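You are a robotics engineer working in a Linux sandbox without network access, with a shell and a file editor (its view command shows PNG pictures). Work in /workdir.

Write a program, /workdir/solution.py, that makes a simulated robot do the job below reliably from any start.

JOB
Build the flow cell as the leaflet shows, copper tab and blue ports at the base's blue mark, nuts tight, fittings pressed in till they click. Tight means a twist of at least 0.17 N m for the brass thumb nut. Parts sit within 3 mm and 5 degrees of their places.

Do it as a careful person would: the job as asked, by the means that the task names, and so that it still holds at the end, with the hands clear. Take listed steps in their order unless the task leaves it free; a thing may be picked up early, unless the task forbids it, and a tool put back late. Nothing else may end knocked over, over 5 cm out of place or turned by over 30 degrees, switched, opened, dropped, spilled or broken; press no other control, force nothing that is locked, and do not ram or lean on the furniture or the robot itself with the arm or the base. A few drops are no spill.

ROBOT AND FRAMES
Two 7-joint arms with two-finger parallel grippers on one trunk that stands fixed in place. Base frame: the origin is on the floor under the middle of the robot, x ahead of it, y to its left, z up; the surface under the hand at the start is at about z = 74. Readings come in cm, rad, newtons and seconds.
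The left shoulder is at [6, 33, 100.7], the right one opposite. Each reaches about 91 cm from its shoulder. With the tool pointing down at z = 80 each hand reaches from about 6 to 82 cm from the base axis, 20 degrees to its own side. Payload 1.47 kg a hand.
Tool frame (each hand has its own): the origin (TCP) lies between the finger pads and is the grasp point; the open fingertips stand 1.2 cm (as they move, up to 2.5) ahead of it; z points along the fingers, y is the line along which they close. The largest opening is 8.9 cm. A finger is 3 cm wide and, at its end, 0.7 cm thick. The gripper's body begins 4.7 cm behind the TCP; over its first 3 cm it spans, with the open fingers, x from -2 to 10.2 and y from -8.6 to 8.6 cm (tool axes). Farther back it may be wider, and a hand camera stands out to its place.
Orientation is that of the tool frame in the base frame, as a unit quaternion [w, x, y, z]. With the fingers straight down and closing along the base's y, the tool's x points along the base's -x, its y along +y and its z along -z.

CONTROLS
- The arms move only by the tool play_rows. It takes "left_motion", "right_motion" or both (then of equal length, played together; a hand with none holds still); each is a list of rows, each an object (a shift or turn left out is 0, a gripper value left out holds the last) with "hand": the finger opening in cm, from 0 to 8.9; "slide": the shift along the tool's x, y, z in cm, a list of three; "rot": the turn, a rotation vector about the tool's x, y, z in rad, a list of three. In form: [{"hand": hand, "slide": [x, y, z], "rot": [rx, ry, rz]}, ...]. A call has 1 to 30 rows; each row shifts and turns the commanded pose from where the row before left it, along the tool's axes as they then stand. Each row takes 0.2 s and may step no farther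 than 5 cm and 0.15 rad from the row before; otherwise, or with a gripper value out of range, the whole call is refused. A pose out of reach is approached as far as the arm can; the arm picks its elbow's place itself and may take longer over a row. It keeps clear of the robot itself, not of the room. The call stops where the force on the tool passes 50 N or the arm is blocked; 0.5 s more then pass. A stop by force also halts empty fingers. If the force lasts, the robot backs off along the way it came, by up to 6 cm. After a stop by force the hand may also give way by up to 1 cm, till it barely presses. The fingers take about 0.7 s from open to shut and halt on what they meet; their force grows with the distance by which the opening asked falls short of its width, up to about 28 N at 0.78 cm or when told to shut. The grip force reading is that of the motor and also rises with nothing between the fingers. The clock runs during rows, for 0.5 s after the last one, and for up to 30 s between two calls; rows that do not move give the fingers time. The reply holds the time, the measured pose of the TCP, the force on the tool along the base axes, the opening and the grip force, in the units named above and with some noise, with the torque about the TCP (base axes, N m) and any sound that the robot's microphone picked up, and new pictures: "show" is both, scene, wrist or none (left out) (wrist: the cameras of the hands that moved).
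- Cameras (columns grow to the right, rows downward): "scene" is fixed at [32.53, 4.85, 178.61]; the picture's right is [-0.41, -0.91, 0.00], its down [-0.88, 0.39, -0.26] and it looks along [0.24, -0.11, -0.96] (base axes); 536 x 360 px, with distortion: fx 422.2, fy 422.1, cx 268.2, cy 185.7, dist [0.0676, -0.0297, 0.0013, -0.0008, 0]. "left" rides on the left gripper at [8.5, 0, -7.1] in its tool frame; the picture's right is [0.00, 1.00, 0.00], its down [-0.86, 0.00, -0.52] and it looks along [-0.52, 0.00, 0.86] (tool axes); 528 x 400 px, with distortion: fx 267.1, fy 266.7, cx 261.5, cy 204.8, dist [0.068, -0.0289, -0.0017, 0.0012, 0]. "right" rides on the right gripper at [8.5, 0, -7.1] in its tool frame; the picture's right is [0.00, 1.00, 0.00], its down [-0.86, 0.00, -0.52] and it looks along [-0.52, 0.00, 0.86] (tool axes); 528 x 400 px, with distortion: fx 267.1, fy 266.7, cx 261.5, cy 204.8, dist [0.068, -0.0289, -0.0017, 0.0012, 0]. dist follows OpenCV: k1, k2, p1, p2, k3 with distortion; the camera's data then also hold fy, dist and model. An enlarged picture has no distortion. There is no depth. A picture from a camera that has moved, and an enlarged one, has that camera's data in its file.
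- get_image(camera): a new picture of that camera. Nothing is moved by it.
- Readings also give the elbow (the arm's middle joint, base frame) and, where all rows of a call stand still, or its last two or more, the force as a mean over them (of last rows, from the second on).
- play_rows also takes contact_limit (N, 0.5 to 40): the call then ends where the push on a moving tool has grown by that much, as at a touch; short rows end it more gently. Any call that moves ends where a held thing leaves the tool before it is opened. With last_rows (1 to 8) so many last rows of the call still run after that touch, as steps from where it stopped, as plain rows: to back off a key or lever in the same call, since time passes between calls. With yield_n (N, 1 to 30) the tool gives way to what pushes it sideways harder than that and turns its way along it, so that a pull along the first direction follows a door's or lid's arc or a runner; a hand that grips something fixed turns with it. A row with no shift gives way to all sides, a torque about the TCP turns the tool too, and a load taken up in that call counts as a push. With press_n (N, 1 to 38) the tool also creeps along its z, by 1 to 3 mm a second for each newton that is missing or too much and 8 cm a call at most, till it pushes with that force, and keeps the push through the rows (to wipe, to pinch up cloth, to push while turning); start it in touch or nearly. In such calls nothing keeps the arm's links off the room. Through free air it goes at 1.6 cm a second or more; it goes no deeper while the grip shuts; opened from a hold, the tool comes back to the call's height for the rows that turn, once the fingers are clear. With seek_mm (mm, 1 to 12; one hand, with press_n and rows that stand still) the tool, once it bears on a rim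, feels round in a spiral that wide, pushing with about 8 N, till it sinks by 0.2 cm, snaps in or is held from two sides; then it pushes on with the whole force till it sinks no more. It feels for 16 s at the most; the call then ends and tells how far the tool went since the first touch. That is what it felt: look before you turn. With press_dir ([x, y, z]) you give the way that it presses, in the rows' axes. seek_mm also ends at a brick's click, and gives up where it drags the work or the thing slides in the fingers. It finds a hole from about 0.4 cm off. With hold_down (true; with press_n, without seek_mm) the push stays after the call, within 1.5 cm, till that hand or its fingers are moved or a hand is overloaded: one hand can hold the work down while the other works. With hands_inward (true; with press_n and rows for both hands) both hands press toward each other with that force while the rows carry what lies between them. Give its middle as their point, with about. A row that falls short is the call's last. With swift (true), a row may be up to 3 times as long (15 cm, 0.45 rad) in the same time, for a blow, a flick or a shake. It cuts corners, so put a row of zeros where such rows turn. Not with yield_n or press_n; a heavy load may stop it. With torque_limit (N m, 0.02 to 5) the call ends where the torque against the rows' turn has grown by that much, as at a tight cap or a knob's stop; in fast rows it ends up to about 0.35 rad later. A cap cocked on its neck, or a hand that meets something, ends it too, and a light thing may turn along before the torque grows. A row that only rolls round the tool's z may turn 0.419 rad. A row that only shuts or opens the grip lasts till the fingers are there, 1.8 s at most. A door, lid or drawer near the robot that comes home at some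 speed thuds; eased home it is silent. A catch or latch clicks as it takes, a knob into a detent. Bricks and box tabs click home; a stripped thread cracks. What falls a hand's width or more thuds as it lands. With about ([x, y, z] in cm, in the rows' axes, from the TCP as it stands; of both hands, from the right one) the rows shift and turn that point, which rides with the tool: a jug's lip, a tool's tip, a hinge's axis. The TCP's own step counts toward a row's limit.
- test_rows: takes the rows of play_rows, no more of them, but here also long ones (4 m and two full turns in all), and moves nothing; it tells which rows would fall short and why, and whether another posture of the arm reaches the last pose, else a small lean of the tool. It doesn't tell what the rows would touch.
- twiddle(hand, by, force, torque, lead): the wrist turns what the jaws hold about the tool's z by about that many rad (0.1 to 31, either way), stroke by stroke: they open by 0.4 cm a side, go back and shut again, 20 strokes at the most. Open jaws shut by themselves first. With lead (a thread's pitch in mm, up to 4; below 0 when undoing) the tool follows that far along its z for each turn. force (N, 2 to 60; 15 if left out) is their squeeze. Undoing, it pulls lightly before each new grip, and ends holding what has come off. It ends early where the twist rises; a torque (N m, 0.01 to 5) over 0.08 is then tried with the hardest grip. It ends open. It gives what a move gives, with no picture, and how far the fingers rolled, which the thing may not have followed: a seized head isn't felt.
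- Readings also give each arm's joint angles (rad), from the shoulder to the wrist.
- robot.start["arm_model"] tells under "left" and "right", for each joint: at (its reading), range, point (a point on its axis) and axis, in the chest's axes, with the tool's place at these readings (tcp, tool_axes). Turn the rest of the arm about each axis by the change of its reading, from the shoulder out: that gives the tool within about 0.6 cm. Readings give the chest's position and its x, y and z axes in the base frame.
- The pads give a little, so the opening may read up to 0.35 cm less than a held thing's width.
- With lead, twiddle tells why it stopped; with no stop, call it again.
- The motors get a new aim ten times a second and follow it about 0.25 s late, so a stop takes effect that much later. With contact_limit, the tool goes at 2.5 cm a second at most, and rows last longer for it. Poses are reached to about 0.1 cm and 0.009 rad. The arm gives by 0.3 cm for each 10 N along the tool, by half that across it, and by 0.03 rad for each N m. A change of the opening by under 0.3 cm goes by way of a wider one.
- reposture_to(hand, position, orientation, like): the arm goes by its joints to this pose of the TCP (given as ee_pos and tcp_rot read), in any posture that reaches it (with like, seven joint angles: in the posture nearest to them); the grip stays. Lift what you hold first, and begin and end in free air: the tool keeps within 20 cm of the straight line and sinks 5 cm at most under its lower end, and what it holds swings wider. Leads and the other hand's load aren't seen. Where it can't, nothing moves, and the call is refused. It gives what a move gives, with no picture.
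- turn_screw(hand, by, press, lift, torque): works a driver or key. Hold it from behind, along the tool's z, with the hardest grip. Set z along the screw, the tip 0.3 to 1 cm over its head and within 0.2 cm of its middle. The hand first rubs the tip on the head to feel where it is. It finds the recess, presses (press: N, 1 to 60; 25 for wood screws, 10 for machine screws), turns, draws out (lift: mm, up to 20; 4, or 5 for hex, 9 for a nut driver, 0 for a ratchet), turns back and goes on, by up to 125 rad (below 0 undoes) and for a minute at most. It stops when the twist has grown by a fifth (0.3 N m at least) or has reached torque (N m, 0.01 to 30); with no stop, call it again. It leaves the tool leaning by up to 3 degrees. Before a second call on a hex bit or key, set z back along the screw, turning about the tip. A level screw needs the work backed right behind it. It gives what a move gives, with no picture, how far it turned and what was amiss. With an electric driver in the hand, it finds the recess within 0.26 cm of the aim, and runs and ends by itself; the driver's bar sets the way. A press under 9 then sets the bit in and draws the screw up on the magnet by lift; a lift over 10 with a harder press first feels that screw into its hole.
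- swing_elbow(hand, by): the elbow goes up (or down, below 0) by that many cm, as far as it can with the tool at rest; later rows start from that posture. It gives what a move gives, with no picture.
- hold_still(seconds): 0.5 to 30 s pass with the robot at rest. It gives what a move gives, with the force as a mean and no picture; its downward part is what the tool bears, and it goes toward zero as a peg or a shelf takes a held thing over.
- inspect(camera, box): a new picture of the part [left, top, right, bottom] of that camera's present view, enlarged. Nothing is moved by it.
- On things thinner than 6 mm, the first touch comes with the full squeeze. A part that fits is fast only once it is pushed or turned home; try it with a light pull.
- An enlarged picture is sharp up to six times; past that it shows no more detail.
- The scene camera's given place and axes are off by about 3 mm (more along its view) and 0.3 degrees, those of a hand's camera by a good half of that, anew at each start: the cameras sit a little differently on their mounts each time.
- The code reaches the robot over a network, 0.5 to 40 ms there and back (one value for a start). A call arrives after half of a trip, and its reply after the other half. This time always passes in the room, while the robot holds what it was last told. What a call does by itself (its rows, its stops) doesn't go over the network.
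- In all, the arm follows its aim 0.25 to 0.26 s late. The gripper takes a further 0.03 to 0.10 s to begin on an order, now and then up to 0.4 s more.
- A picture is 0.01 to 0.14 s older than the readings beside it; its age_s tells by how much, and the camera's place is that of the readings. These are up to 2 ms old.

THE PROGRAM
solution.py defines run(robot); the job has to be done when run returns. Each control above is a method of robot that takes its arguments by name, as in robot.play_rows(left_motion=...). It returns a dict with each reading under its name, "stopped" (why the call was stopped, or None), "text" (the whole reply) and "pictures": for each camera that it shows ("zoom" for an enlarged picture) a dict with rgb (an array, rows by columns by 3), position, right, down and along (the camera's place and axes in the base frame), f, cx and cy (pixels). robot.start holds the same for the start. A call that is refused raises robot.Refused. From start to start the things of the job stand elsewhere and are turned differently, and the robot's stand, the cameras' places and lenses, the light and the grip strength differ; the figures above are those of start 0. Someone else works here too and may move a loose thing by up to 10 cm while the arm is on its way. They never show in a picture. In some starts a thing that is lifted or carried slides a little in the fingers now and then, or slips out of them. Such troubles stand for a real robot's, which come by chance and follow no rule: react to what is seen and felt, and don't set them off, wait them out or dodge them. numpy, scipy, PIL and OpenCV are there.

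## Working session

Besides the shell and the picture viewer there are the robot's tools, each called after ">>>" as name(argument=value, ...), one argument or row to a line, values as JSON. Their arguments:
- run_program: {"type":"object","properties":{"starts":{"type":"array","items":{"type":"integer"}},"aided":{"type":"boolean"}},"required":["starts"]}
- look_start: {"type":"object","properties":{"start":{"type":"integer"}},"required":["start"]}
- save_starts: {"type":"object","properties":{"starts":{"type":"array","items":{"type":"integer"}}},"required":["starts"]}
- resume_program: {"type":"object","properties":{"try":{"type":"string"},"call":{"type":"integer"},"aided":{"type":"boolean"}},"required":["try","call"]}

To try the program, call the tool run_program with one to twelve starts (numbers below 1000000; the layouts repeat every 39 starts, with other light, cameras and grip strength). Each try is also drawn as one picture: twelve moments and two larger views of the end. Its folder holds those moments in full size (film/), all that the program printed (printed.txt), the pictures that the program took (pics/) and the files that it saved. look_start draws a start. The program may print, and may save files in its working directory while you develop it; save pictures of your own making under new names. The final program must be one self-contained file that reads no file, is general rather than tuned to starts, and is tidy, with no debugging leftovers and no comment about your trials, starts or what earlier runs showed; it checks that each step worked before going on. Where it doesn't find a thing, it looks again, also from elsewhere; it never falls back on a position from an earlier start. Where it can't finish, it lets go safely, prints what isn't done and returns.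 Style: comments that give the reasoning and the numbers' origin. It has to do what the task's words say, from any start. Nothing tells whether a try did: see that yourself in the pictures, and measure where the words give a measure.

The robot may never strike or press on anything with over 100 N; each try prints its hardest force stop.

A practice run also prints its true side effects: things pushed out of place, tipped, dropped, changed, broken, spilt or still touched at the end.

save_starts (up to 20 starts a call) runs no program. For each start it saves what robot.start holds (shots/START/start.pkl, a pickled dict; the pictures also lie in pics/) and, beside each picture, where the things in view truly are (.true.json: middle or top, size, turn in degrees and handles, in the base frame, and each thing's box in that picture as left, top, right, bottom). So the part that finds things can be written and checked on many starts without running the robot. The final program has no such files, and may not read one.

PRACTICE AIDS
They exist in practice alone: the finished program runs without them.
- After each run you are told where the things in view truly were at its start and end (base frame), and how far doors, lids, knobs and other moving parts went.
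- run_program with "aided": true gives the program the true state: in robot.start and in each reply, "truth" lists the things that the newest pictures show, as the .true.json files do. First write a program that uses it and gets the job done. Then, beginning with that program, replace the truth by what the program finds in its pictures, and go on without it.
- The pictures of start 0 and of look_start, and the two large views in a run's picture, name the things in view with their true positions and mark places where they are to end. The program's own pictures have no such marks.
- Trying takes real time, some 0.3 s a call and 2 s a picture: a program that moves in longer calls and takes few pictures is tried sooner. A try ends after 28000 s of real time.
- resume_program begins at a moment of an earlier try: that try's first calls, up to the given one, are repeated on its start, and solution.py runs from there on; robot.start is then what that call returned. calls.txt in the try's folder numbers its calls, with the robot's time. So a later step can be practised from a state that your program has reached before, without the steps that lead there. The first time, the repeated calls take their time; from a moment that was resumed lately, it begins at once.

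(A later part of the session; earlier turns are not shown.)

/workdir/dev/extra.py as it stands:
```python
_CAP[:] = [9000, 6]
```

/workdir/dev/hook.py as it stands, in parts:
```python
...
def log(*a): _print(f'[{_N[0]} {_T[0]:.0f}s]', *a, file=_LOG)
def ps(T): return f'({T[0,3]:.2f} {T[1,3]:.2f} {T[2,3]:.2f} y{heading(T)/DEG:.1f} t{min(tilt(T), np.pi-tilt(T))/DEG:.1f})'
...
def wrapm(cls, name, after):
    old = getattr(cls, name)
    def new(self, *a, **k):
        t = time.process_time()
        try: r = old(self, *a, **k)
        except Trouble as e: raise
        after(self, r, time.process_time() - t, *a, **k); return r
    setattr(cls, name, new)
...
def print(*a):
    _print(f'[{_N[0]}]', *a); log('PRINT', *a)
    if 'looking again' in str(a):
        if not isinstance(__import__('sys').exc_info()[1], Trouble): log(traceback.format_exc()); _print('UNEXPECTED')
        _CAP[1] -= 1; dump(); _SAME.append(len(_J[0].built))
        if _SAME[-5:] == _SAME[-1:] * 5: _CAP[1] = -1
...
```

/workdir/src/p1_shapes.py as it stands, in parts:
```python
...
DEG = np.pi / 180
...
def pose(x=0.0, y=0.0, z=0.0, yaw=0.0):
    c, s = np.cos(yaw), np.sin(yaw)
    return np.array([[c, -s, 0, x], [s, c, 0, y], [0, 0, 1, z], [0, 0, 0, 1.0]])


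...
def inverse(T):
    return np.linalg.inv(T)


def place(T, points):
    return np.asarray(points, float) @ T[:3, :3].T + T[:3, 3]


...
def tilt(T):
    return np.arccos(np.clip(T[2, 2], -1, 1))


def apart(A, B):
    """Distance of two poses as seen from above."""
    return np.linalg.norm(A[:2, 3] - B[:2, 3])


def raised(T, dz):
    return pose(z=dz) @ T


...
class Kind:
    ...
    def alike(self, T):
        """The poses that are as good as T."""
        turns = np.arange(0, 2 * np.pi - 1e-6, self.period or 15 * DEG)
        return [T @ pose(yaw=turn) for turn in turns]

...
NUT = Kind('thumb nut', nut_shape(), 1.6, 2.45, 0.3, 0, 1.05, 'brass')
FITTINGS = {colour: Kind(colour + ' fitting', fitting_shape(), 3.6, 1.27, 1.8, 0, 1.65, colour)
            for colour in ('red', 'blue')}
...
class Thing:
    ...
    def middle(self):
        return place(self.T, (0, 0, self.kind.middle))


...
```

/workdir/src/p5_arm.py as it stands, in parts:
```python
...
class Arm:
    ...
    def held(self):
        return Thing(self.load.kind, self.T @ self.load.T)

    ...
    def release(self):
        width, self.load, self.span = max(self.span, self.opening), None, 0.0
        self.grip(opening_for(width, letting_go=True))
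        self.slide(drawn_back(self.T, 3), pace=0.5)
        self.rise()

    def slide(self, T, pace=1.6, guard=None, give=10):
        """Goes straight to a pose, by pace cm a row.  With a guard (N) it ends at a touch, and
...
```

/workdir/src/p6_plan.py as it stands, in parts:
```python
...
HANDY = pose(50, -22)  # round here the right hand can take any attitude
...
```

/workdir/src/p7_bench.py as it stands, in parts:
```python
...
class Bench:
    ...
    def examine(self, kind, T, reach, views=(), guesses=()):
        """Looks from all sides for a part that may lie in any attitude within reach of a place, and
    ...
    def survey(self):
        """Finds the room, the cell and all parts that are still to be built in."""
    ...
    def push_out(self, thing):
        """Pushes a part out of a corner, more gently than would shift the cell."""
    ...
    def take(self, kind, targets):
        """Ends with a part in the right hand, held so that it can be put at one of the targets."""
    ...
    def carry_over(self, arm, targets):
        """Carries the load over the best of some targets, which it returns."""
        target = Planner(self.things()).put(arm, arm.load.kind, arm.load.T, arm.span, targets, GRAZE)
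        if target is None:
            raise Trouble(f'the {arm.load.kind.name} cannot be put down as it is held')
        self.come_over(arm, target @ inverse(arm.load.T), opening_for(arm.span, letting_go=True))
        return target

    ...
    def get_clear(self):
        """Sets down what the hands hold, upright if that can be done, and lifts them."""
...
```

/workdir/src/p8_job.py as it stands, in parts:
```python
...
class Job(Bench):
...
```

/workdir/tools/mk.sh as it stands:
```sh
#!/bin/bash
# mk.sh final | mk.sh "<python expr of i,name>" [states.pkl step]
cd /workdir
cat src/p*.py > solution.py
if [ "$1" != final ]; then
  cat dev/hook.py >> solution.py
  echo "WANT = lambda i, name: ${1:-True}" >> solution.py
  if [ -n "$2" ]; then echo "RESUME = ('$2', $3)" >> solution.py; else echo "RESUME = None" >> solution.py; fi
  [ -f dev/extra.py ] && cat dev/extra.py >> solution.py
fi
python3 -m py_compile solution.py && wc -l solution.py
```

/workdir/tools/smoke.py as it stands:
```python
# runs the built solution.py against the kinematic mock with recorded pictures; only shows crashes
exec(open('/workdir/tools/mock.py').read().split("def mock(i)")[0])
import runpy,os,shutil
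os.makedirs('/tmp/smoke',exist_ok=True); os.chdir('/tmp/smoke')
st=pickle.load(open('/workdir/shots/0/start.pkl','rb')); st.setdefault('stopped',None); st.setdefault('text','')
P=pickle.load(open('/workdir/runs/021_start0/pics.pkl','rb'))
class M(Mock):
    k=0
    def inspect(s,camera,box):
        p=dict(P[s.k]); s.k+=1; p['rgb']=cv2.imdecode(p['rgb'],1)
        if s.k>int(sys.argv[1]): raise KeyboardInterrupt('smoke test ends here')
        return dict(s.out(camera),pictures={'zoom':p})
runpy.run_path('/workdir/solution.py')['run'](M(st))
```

View /workdir/runs/028_start46/film.png

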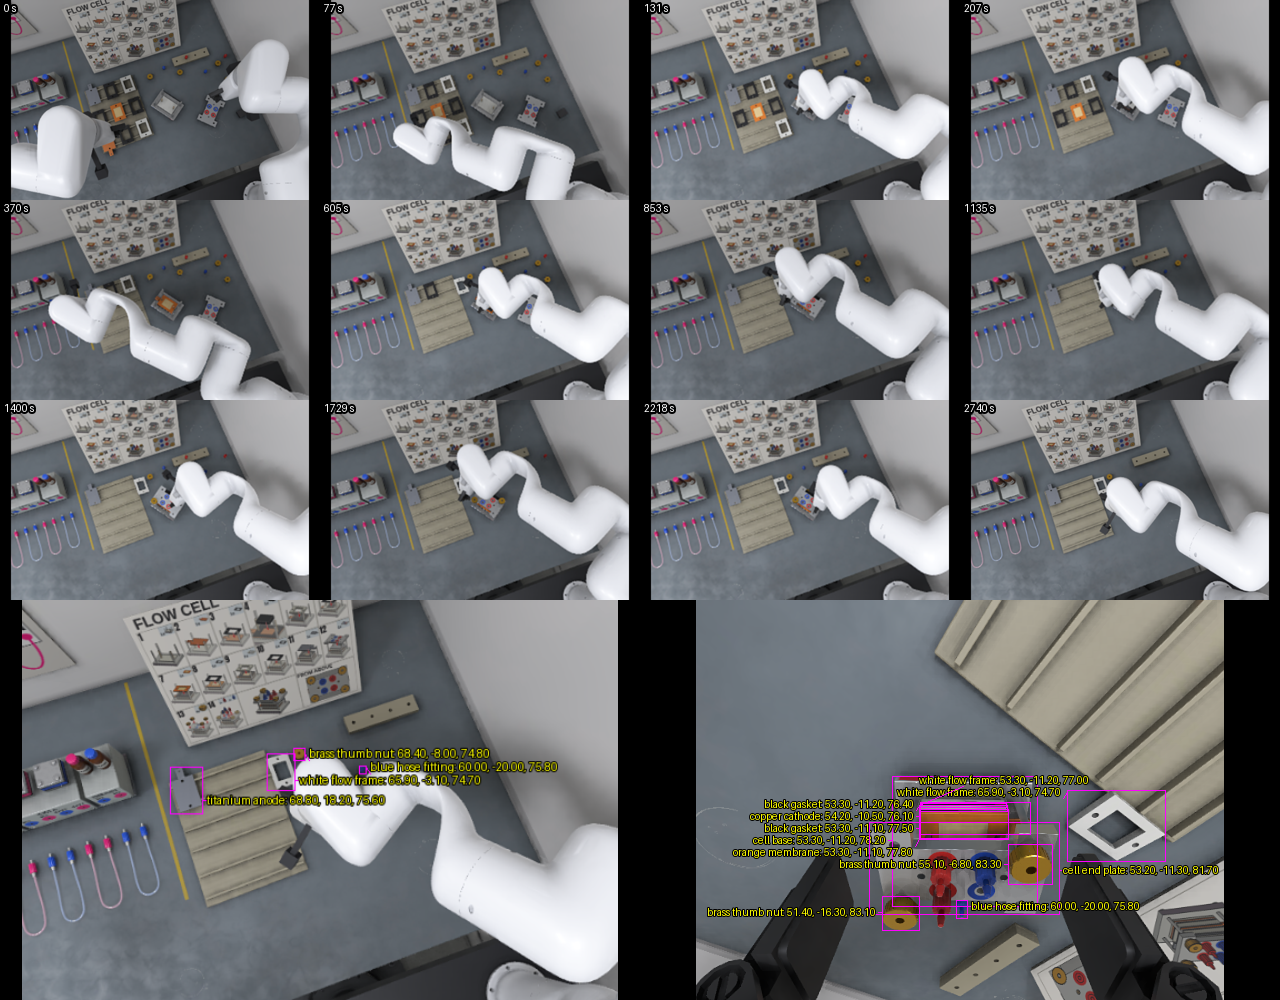

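```bash
cd /workdir && head -40 runs/028_start46/log.txt | cut -c1-220
```

```text
[998 0s] STEP 20 part 19 (blue fitting)
[999 2472s]     repo r 0  [47.52, -6.64, 90.03] w 1.76 F [-0.3, 0.0, 0.3] q3 0.1 q7 -1.6
[1000 2473s]     play r 1  [47.51, -6.65, 90.03] w 0.01 F [-0.2, -0.5, 0.6] q3 0.1 q7 -1.6
[1001 2475s]     play r 6  [47.58, -6.72, 80.37] w 0.01 F [0.2, -0.2, 0.4] q3 0.0 q7 -1.5
[1002 2478s]     play r 10 {'contact_limit': 5} [47.18, -7.12, 77.16] w 0.01 F [0.7, 0.1, -0.4] q3 0.0 q7 -1.4
[1003 2479s]     play r 4 {'contact_limit': 4} [46.8, -7.49, 77.13] w 0.01 F [0.1, 0.1, 0.5] q3 0.0 q7 -1.4
[1004 2484s]     play r 25 {'contact_limit': 4} [40.35, -11.29, 76.96] w 0.01 F [-0.7, -0.2, -0.4] q3 0.0 q7 -1.3
[1004 2484s] PRINT there was no room to grasp the blue fitting; looking again
[1005 2486s]     play r 6  [40.66, -10.89, 79.89] w 0.01 F [1.0, 0.3, 0.0] q3 0.1 q7 -1.4
[1006 2488s]     play r 7  [40.63, -10.8, 90.1] w 0.01 F [0.0, 0.3, -0.7] q3 0.1 q7 -1.5
[1007 2490s]     play r 1  [40.65, -10.8, 90.02] w 8.88 F [0.6, -0.1, 0.0] q3 0.1 q7 -1.5
[1008 2492s]     repo r 0  [41.0, -35.18, 108.94] w 8.88 F [-0.2, 0.2, 0.8] q3 -0.0 q7 -0.5
[1010 2494s]     repo r 0  [57.05, -33.14, 108.85] w 8.88 F [0.0, -0.1, -0.1] q3 0.0 q7 -0.4
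[1012 2495s]     repo r 0  [70.43, -33.7, 108.05] w 8.88 F [0.2, 0.3, -0.3] q3 0.0 q7 -0.5
[1014 2496s]     repo r 0  [66.04, 3.22, 108.17] w 8.88 F [0.1, -0.3, 0.7] q3 -0.0 q7 0.2
[1016 2498s]     repo r 0  [54.99, 3.87, 108.92] w 8.88 F [0.8, 0.5, 0.3] q3 0.0 q7 0.4
[1018 2499s]     repo r 0  [40.93, 2.81, 108.95] w 8.88 F [0.3, -0.1, -0.4] q3 0.1 q7 0.5
[1020 2504s]     repo r 0  [47.77, -15.6, 89.54] w 8.88 F [-0.3, 0.2, 0.5] q3 -0.0 q7 2.9
[1022 2507s]     repo r 0  [57.4, -17.06, 89.61] w 8.88 F [0.2, -0.4, 0.1] q3 0.0 q7 1.3
[1024 2509s]     repo r 0  [58.96, -7.42, 89.61] w 8.88 F [0.4, -0.9, 0.6] q3 0.0 q7 -0.2
[1026 2512s]     repo r 0  [49.28, -5.97, 89.56] w 8.88 F [0.0, -0.9, 0.2] q3 0.1 q7 -1.6
[1027 2512s]   measure end plate (53.42 -11.51 79.63 y-143.8 t0.0) d [-0.04  0.05  0.    0.    0.    0.14] score 0.21
[1027 2512s]   measure base (53.46 -11.43 74.00 y-143.5 t0.0) d [-0.08 -0.04  0.    0.    0.    0.31] score 0.39
[1027 2512s] SURVEY cpu 4 
      wall (36.40 -49.40 74.20 y0.0 t0.0) 1.00 
      leaflet (78.70 -5.72 74.23 y-0.1 t1.2) 0.60 
      apparatus (80.61 12.82 74.00 y0.0 t0.0) 0.79 
      fitting holder (71.35 -28.98 74.00 y90.1 t0.0) 0.90 
      blue fitting (76.04 -5.10 74.64 y120.0 t90.0) 0.69
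[1028 2520s]     repo r 0  [79.23, -1.96, 90.16] w 8.88 F [0.1, 0.8, -0.1] q3 -0.0 q7 -0.5
[1030 2524s]     repo r 0  [69.12, -5.15, 89.6] w 8.88 F [-0.5, -0.1, 0.8] q3 0.0 q7 -2.7
[1032 2531s]     repo r 0  [71.19, -9.97, 89.63] w 8.88 F [-0.3, 0.3, -0.1] q3 -0.0 q7 2.7
[1034 2535s]     repo r 0  [80.5, -5.12, 90.25] w 8.88 F [0.7, -0.2, 1.0] q3 0.0 q7 0.5
[1035 2535s] STRAY blue fitting [76.04 -5.1  74.64] 3 14 cpu 8 ('(76.11 -5.08 74.68 y64.2 t88.4) T88', '0.66', None)
[1035 2535s] STEP 20 part 19 (blue fitting)
[1035 2535s] CHOOSE blue fitting (76.11 -5.08 74.68 y64.2 t88.4) fallen left (74.00 -2.31 76.85 y-52.9 t55.0) w1.3  via (64.00 -8.00 74.00 y0.0 t0.0) cpu 15.0
[1036 2561s]     repo r 0  [35.96, -27.98, 102.02] w 8.88 F [-0.9, 0.7, -0.1] q3 0.3 q7 -0.0
[1037 2564s]     repo l 0  [74.04, -2.34, 90.01] w 8.88 F [0.9, -0.1, 0.1] q3 0.0 q7 -1.7
[1038 2565s]     play l 1  [74.02, -2.32, 89.97] w 2.57 F [-0.9, 1.2, 0.6] q3 0.0 q7 -1.7
[1039 2565s]   measure blue fitting (76.44 -5.14 74.64 y64.2 t88.4) d [ 0.04 -0.23 -0.25 -0.01 -0.    0.  ] score 0.60
```

```bash
cd /workdir && cat > dev/shove.py <<'E'
_CAP[:] = [900, 20]
wrapm(Planner, 'shove', lambda s, r, dt, th, arm: log('SHOVE', ps(th.T), r and [ps(T) for T in r], 'cpu %.0f' % dt))
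def work(job):
    _J[:] = [job]
    job.survey(); arm = job.right
    rng = np.random.default_rng(round(arm.robot.start['right_ee_pos'][0] * 100))
    for kind in (FITTINGS['blue'], NUT, FITTINGS['red']):
        try:
            job.take(kind, kind.alike(job.base @ pose(z=8)))
            side = min((-1, 1), key=lambda s: apart(job.base @ pose(0, s * 5), HANDY))
            at = job.base @ pose(rng.uniform(-2, 2), side * (4.2 + kind.width / 2 + 0.5), 3.0 if kind is not NUT else 0.6)
            job.carry_over(arm, kind.alike(raised(at, 5)))
            goal = pose(*at[:3, 3] - arm.held().T[:3, 3]) @ arm.T
            arm.slide(goal, pace=0.6, guard=4); arm.release()
            if not job.examine(kind, at, 10): log('NOT SEEN'); job.survey(); continue
            thing = job.loose[-1]; log('LIES', place(inverse(job.base), thing.middle()), tilt(thing.T) / DEG)
            job.push_out(thing); job.get_clear(); job.survey()
            log('AFTER', [(t.kind.name, place(inverse(job.base), t.middle()), round(tilt(t.T) / DEG)) for t in job.loose if t.fallen], ps(job.base))
            job.take(kind, kind.alike(job.base @ pose(z=8))); job.get_clear()
            for t in job.loose: t.fallen = False
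        except Trouble as e:
            print(e); job.get_clear(); job.survey()
Job.work = work
E
cp dev/shove.py dev/extra.py; tools/mk.sh True; python3 tools/smoke.py 16 2>&1 | tail -5
```

```text
2424 solution.py
    if s.k>int(sys.argv[1]): raise KeyboardInterrupt('smoke test ends here')
                             ^^^^^^^^^^^^^^^^^^^^^^^^^^^^^^^^^^^^^^^^^^^^^^^
KeyboardInterrupt: smoke test ends here

[38] sim 0 s, real 34 s, cpu 49 s
```

>>> run_program(
  starts=[44,46,47,50,52,56],
  aided=true,
)

```text
start 44: the program ran to its end; ended at 900 s after 316 calls; force stops 0; side effects: none; picture: runs/029_start44/film.png
truly, at the start (base frame, cm): cell base middle [51.7, -10.4, 78.2], turned 167.0 degrees; copper cathode middle [43.1, 23.6, 75.6], turned 176.0 degrees; black gasket middle [43.8, 15.5, 75.6], turned 176.0 degrees; white flow frame middle [64.0, 6.1, 75.9], turned -4.0 degrees; black gasket middle [53.6, 6.8, 75.6], turned -4.0 degrees; orange membrane middle [54.1, 14.8, 75.6], turned -4.0 degrees; black gasket middle [64.5, 14.1, 75.6], turned -4.0 degrees; white flow frame middle [43.2, 7.5, 75.9], turned 176.0 degrees; black gasket middle [54.7, 22.8, 75.6], turned -4.0 degrees; titanium anode middle [66.3, 22.0, 75.6], turned -4.0 degrees; carbon felt pad middle [56.1, -37.4, 74.5], turned 177.0 degrees; cell end plate middle [50.7, -25.4, 74.7], turned -112.0 degrees; brass thumb nut middle [70.2, -13.8, 74.8], turned -78.0 degrees; brass thumb nut middle [61.2, -22.7, 74.8], turned 69.0 degrees; brass thumb nut middle [60.5, -32.2, 74.8], turned 104.0 degrees; brass thumb nut middle [63.7, -37.1, 74.8], turned 2.0 degrees
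truly, at the end (base frame, cm): cell base middle [51.7, -10.4, 78.2], turned 167.0 degrees; copper cathode middle [43.1, 23.6, 75.6], turned 176.0 degrees; black gasket middle [43.8, 15.5, 75.6], turned 176.0 degrees; white flow frame middle [64.0, 6.1, 75.9], turned -4.0 degrees; black gasket middle [53.6, 6.8, 75.6], turned -4.0 degrees; orange membrane middle [54.1, 14.8, 75.6], turned -4.0 degrees; black gasket middle [64.5, 14.1, 75.6], turned -4.0 degrees; white flow frame middle [43.2, 7.5, 75.9], turned 176.0 degrees; black gasket middle [54.7, 22.8, 75.6], turned -4.0 degrees; titanium anode middle [66.3, 22.0, 75.6], turned -4.0 degrees; carbon felt pad middle [56.1, -37.4, 74.5], turned 177.0 degrees; cell end plate middle [50.7, -25.4, 74.7], turned -112.0 degrees; brass thumb nut middle [70.2, -13.8, 74.8], turned -78.0 degrees; brass thumb nut middle [61.2, -22.7, 74.8], turned 69.0 degrees; brass thumb nut middle [39.3, -14.3, 75.3], turned -179.0 degrees; brass thumb nut middle [63.7, -37.1, 74.8], turned 2.0 degrees
[94] reposture_to was refused: it found no way there; nothing moved
[193] the thumb nut is no longer in the right hand
me, box=[int(edge) for edge in box])
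  File "solution.py", line 2300, in f
    if _T[0] > _CAP[0] or _CAP[1] < 0: raise KeyboardInterrupt('dev cap')
                                       ^^^^^^^^^^^^^^^^^^^^^^^^^^^^^^^^^^
KeyboardInterrupt: dev cap

[312] sim 900 s, real 1609 s, cpu 478 s

start 46: the program ran to its end; ended at 900 s after 353 calls; force stops 0; side effects: none; picture: runs/029_start46/film.png
truly, at the start (base frame, cm): cell base middle [53.3, -11.2, 78.2], turned -144.0 degrees; copper cathode middle [45.7, 17.7, 75.6], turned -179.0 degrees; black gasket middle [47.1, 9.7, 75.6], turned -179.0 degrees; white flow frame middle [68.0, 2.2, 75.9], turned 1.0 degrees; black gasket middle [57.6, 2.0, 75.6], turned 1.0 degrees; orange membrane middle [57.5, 10.0, 75.6], turned 1.0 degrees; black gasket middle [67.8, 10.2, 75.6], turned 1.0 degrees; white flow frame middle [47.2, 1.7, 75.9], turned -179.0 degrees; black gasket middle [57.3, 18.0, 75.6], turned 1.0 degrees; titanium anode middle [68.9, 18.2, 75.6], turned 1.0 degrees; carbon felt pad middle [39.5, -40.7, 74.5], turned 100.0 degrees; cell end plate middle [44.7, -28.4, 74.7], turned 136.0 degrees; brass thumb nut middle [68.4, -8.3, 74.8], turned 11.0 degrees; brass thumb nut middle [65.9, -21.7, 74.8], turned -164.0 degrees; brass thumb nut middle [64.3, -39.6, 74.8], turned 93.0 degrees; brass thumb nut middle [55.6, -40.6, 74.8], turned -74.0 degrees
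truly, at the end (base frame, cm): cell base middle [53.3, -11.2, 78.2], turned -144.0 degrees; copper cathode middle [45.7, 17.7, 75.6], turned -179.0 degrees; black gasket middle [47.1, 9.7, 75.6], turned -179.0 degrees; white flow frame middle [68.0, 2.2, 75.9], turned 1.0 degrees; black gasket middle [57.6, 2.0, 75.6], turned 1.0 degrees; orange membrane middle [57.5, 10.0, 75.6], turned 1.0 degrees; black gasket middle [67.8, 10.2, 75.6], turned 1.0 degrees; white flow frame middle [47.2, 1.7, 75.9], turned -179.0 degrees; black gasket middle [57.3, 18.0, 75.6], turned 1.0 degrees; titanium anode middle [68.9, 18.2, 75.6], turned 1.0 degrees; carbon felt pad middle [39.5, -40.7, 74.5], turned 100.0 degrees; cell end plate middle [44.7, -28.4, 74.7], turned 136.0 degrees; brass thumb nut middle [68.4, -8.3, 74.8], turned 11.0 degrees; brass thumb nut middle [65.9, -21.7, 74.8], turned -164.0 degrees; brass thumb nut middle [64.3, -39.6, 74.8], turned 93.0 degrees; brass thumb nut middle [56.0, -32.1, 74.8], turned -30.0 degrees
me, box=[int(edge) for edge in box])
  File "solution.py", line 2300, in f
    if _T[0] > _CAP[0] or _CAP[1] < 0: raise KeyboardInterrupt('dev cap')
                                       ^^^^^^^^^^^^^^^^^^^^^^^^^^^^^^^^^^
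KeyboardInterrupt: dev cap

[353] sim 900 s, real 1538 s, cpu 395 s

start 47: the program ran to its end; ended at 902 s after 332 calls; force stops 0; side effects: none; picture: runs/029_start47/film.png
truly, at the start (base frame, cm): cell base middle [67.8, -9.0, 78.2], turned -144.0 degrees; copper cathode middle [43.3, 23.2, 75.6], turned 175.0 degrees; black gasket middle [43.9, 15.2, 75.6], turned 175.0 degrees; white flow frame middle [64.0, 5.6, 75.9], turned -5.0 degrees; black gasket middle [53.6, 6.4, 75.6], turned -5.0 degrees; orange membrane middle [54.3, 14.4, 75.6], turned -5.0 degrees; black gasket middle [64.6, 13.5, 75.6], turned -5.0 degrees; white flow frame middle [43.3, 7.2, 75.9], turned 175.0 degrees; black gasket middle [54.9, 22.3, 75.6], turned -5.0 degrees; titanium anode middle [66.5, 21.4, 75.6], turned -5.0 degrees; carbon felt pad middle [51.1, -41.6, 74.5], turned 103.0 degrees; cell end plate middle [38.0, -16.7, 74.7], turned 88.0 degrees; brass thumb nut middle [52.1, -21.9, 74.8], turned 81.0 degrees; brass thumb nut middle [59.9, -30.9, 74.8], turned 51.0 degrees; brass thumb nut middle [62.0, -37.5, 74.8], turned 82.0 degrees; brass thumb nut middle [47.8, -32.5, 74.8], turned 61.0 degrees
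truly, at the end (base frame, cm): cell base middle [67.8, -9.0, 78.2], turned -144.0 degrees; copper cathode middle [43.3, 23.2, 75.6], turned 175.0 degrees; black gasket middle [43.9, 15.2, 75.6], turned 175.0 degrees; white flow frame middle [64.0, 5.6, 75.9], turned -5.0 degrees; black gasket middle [53.6, 6.4, 75.6], turned -5.0 degrees; orange membrane middle [54.3, 14.4, 75.6], turned -5.0 degrees; black gasket middle [64.6, 13.5, 75.6], turned -5.0 degrees; white flow frame middle [43.3, 7.2, 75.9], turned 175.0 degrees; black gasket middle [54.9, 22.3, 75.6], turned -5.0 degrees; titanium anode middle [66.5, 21.4, 75.6], turned -5.0 degrees; carbon felt pad middle [51.1, -41.6, 74.5], turned 103.0 degrees; cell end plate middle [38.0, -16.7, 74.7], turned 88.0 degrees; brass thumb nut middle [56.0, -20.0, 74.8], turned 83.0 degrees; brass thumb nut middle [59.9, -30.9, 74.8], turned 51.0 degrees; brass thumb nut middle [62.0, -37.5, 74.8], turned 82.0 degrees; brass thumb nut middle [55.9, -4.0, 74.8], turned -176.0 degrees
[108] a titanium anode is not seen
[302] the right hand met something on its way down
me, box=[int(edge) for edge in box])
  File "solution.py", line 2300, in f
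    if _T[0] > _CAP[0] or _CAP[1] < 0: raise KeyboardInterrupt('dev cap')
                                       ^^^^^^^^^^^^^^^^^^^^^^^^^^^^^^^^^^
KeyboardInterrupt: dev cap

[332] sim 902 s, real 1623 s, cpu 458 s

start 50: the program ran to its end; ended at 901 s after 325 calls; force stops 0; side effects: fc fitting4 is still touched; picture: runs/029_start50/film.png
truly, at the start (base frame, cm): cell base middle [67.4, -9.3, 78.2], turned 157.0 degrees; copper cathode middle [47.3, 21.3, 75.6], turned -176.0 degrees; black gasket middle [49.0, 13.4, 75.6], turned -176.0 degrees; white flow frame middle [70.2, 6.7, 75.9], turned 4.0 degrees; black gasket middle [59.9, 6.1, 75.6], turned 4.0 degrees; orange membrane middle [59.4, 14.0, 75.6], turned 4.0 degrees; black gasket middle [69.7, 14.7, 75.6], turned 4.0 degrees; white flow frame middle [49.5, 5.4, 75.9], turned -176.0 degrees; black gasket middle [58.8, 22.0, 75.6], turned 4.0 degrees; titanium anode middle [70.4, 22.8, 75.6], turned 4.0 degrees; carbon felt pad middle [50.2, -28.1, 74.5], turned -15.0 degrees; cell end plate middle [48.9, -8.7, 74.7], turned 105.0 degrees; brass thumb nut middle [54.2, -22.6, 74.8], turned 19.0 degrees; brass thumb nut middle [62.1, -21.9, 74.8], turned 57.0 degrees; brass thumb nut middle [56.5, -29.2, 74.8], turned -106.0 degrees; brass thumb nut middle [56.2, -41.2, 74.8], turned 100.0 degrees
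truly, at the end (base frame, cm): cell base middle [67.4, -9.3, 78.2], turned 157.0 degrees; copper cathode middle [47.3, 21.3, 75.6], turned -176.0 degrees; black gasket middle [49.0, 13.4, 75.6], turned -176.0 degrees; white flow frame middle [70.2, 6.7, 75.9], turned 4.0 degrees; black gasket middle [59.9, 6.1, 75.6], turned 4.0 degrees; orange membrane middle [59.4, 14.0, 75.6], turned 4.0 degrees; black gasket middle [69.7, 14.7, 75.6], turned 4.0 degrees; white flow frame middle [49.5, 5.4, 75.9], turned -176.0 degrees; black gasket middle [58.8, 22.0, 75.6], turned 4.0 degrees; titanium anode middle [70.4, 22.8, 75.6], turned 4.0 degrees; cell end plate middle [48.9, -8.7, 74.7], turned 105.0 degrees; brass thumb nut middle [56.0, -19.9, 74.8], turned -101.0 degrees; brass thumb nut middle [62.1, -21.9, 74.8], turned 57.0 degrees; brass thumb nut middle [63.9, -32.1, 74.8], turned -106.0 degrees; brass thumb nut middle [56.2, -41.2, 74.8], turned 100.0 degrees; blue hose fitting middle [75.5, -22.0, 74.6], turned 83.0 degrees
[98] the blue fitting is no longer in the right hand
~~~~~~~~~~~~~~~~~~~~~~~^^^^^^^^^^^^^
  File "solution.py", line 2300, in f
    if _T[0] > _CAP[0] or _CAP[1] < 0: raise KeyboardInterrupt('dev cap')
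                                       ^^^^^^^^^^^^^^^^^^^^^^^^^^^^^^^^^^
KeyboardInterrupt: dev cap

[325] sim 901 s, real 1592 s, cpu 420 s

start 52: the program ran to its end; ended at 900 s after 363 calls; force stops 0; side effects: none; picture: runs/029_start52/film.png
truly, at the start (base frame, cm): cell base middle [61.1, -10.8, 78.2], turned 26.0 degrees; copper cathode middle [50.1, 22.5, 75.6], turned 170.0 degrees; black gasket middle [49.8, 14.4, 75.6], turned 170.0 degrees; white flow frame middle [68.8, 2.8, 75.9], turned -10.0 degrees; black gasket middle [58.6, 4.7, 75.6], turned -10.0 degrees; orange membrane middle [60.0, 12.5, 75.6], turned -10.0 degrees; black gasket middle [70.3, 10.7, 75.6], turned -10.0 degrees; white flow frame middle [48.4, 6.6, 75.9], turned 170.0 degrees; black gasket middle [61.5, 20.4, 75.6], turned -10.0 degrees; titanium anode middle [72.9, 18.3, 75.6], turned -10.0 degrees; carbon felt pad middle [41.2, -34.2, 74.5], turned 46.0 degrees; cell end plate middle [39.7, -16.7, 74.7], turned 83.0 degrees; brass thumb nut middle [51.2, -25.7, 74.8], turned 155.0 degrees; brass thumb nut middle [60.5, -23.5, 74.8], turned 128.0 degrees; brass thumb nut middle [57.8, -33.8, 74.8], turned 53.0 degrees; brass thumb nut middle [56.6, -44.4, 74.8], turned 25.0 degrees
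truly, at the end (base frame, cm): cell base middle [61.1, -10.8, 78.2], turned 26.0 degrees; copper cathode middle [50.1, 22.5, 75.6], turned 170.0 degrees; black gasket middle [49.8, 14.4, 75.6], turned 170.0 degrees; white flow frame middle [68.8, 2.8, 75.9], turned -10.0 degrees; black gasket middle [58.6, 4.7, 75.6], turned -10.0 degrees; orange membrane middle [60.0, 12.5, 75.6], turned -10.0 degrees; black gasket middle [70.3, 10.7, 75.6], turned -10.0 degrees; white flow frame middle [48.4, 6.6, 75.9], turned 170.0 degrees; black gasket middle [61.5, 20.4, 75.6], turned -10.0 degrees; titanium anode middle [72.9, 18.3, 75.6], turned -10.0 degrees; carbon felt pad middle [41.2, -34.2, 74.5], turned 46.0 degrees; cell end plate middle [39.7, -16.7, 74.7], turned 83.0 degrees; brass thumb nut middle [48.0, -8.0, 74.8], turned -82.0 degrees; brass thumb nut middle [60.5, -23.5, 74.8], turned 128.0 degrees; brass thumb nut middle [57.8, -33.8, 74.8], turned 53.0 degrees; brass thumb nut middle [56.6, -44.4, 74.8], turned 25.0 degrees
[363] Not done: part 1 (copper cathode); part 2 (gasket); part 3 (felt pad); part 4 (flow frame); part 5 (gasket); part 6 (membrane); part 7 (gasket); part 8 (flow frame); part 9 (gasket); part 10 (titanium anode); part 11 (end plate); part 12 (thumb nut); part 13 (thumb nut); part 14 (thumb nut); part 15 (thumb nut); tighten the nuts; part 16 (red fitting); part 17 (red fitting); part 18 (blue fitting); part 19 (blue fitting)
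[363] sim 900 s, real 1473 s, cpu 347 s

start 56: the program ran to its end; ended at 901 s after 342 calls; force stops 0; side effects: fc fitting4 is still touched; picture: runs/029_start56/film.png
truly, at the start (base frame, cm): cell base middle [53.6, -10.9, 78.2], turned -12.0 degrees; copper cathode middle [43.6, 19.4, 75.6], turned -179.0 degrees; black gasket middle [44.9, 11.4, 75.6], turned -179.0 degrees; white flow frame middle [65.8, 3.7, 75.9], turned 1.0 degrees; black gasket middle [55.4, 3.5, 75.6], turned 1.0 degrees; orange membrane middle [55.3, 11.5, 75.6], turned 1.0 degrees; black gasket middle [65.7, 11.7, 75.6], turned 1.0 degrees; white flow frame middle [45.0, 3.4, 75.9], turned -179.0 degrees; black gasket middle [55.2, 19.5, 75.6], turned 1.0 degrees; titanium anode middle [66.8, 19.7, 75.6], turned 1.0 degrees; carbon felt pad middle [64.5, -36.6, 74.5], turned -124.0 degrees; cell end plate middle [35.5, -20.6, 74.7], turned 179.0 degrees; brass thumb nut middle [74.4, -4.9, 74.8], turned 73.0 degrees; brass thumb nut middle [53.7, -22.6, 74.8], turned -63.0 degrees; brass thumb nut middle [63.5, -21.5, 74.8], turned 25.0 degrees; brass thumb nut middle [57.9, -43.0, 74.8], turned 154.0 degrees
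truly, at the end (base frame, cm): cell base middle [53.6, -10.9, 78.2], turned -12.0 degrees; copper cathode middle [43.6, 19.4, 75.6], turned -179.0 degrees; black gasket middle [44.9, 11.4, 75.6], turned -179.0 degrees; white flow frame middle [65.8, 3.7, 75.9], turned 1.0 degrees; black gasket middle [55.4, 3.5, 75.6], turned 1.0 degrees; orange membrane middle [55.3, 11.5, 75.6], turned 1.0 degrees; black gasket middle [65.7, 11.7, 75.6], turned 1.0 degrees; white flow frame middle [45.0, 3.4, 75.9], turned -179.0 degrees; black gasket middle [55.2, 19.5, 75.6], turned 1.0 degrees; titanium anode middle [66.8, 19.7, 75.6], turned 1.0 degrees; cell end plate middle [35.5, -20.6, 74.7], turned 179.0 degrees; brass thumb nut middle [74.4, -4.9, 74.8], turned 73.0 degrees; brass thumb nut middle [51.7, -28.0, 75.2], turned 90.0 degrees; brass thumb nut middle [63.5, -21.5, 74.8], turned 25.0 degrees; brass thumb nut middle [57.9, -43.0, 74.8], turned 154.0 degrees; blue hose fitting middle [48.2, -23.9, 75.8], turned -144.0 degrees
[223] the thumb nut cannot be put down as it is held
~~~~~~~~~~~~~~~~~~~~~~~^^^^^^^^^^^^^
  File "solution.py", line 2300, in f
    if _T[0] > _CAP[0] or _CAP[1] < 0: raise KeyboardInterrupt('dev cap')
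                                       ^^^^^^^^^^^^^^^^^^^^^^^^^^^^^^^^^^
KeyboardInterrupt: dev cap

[340] sim 901 s, real 1589 s, cpu 416 s
```

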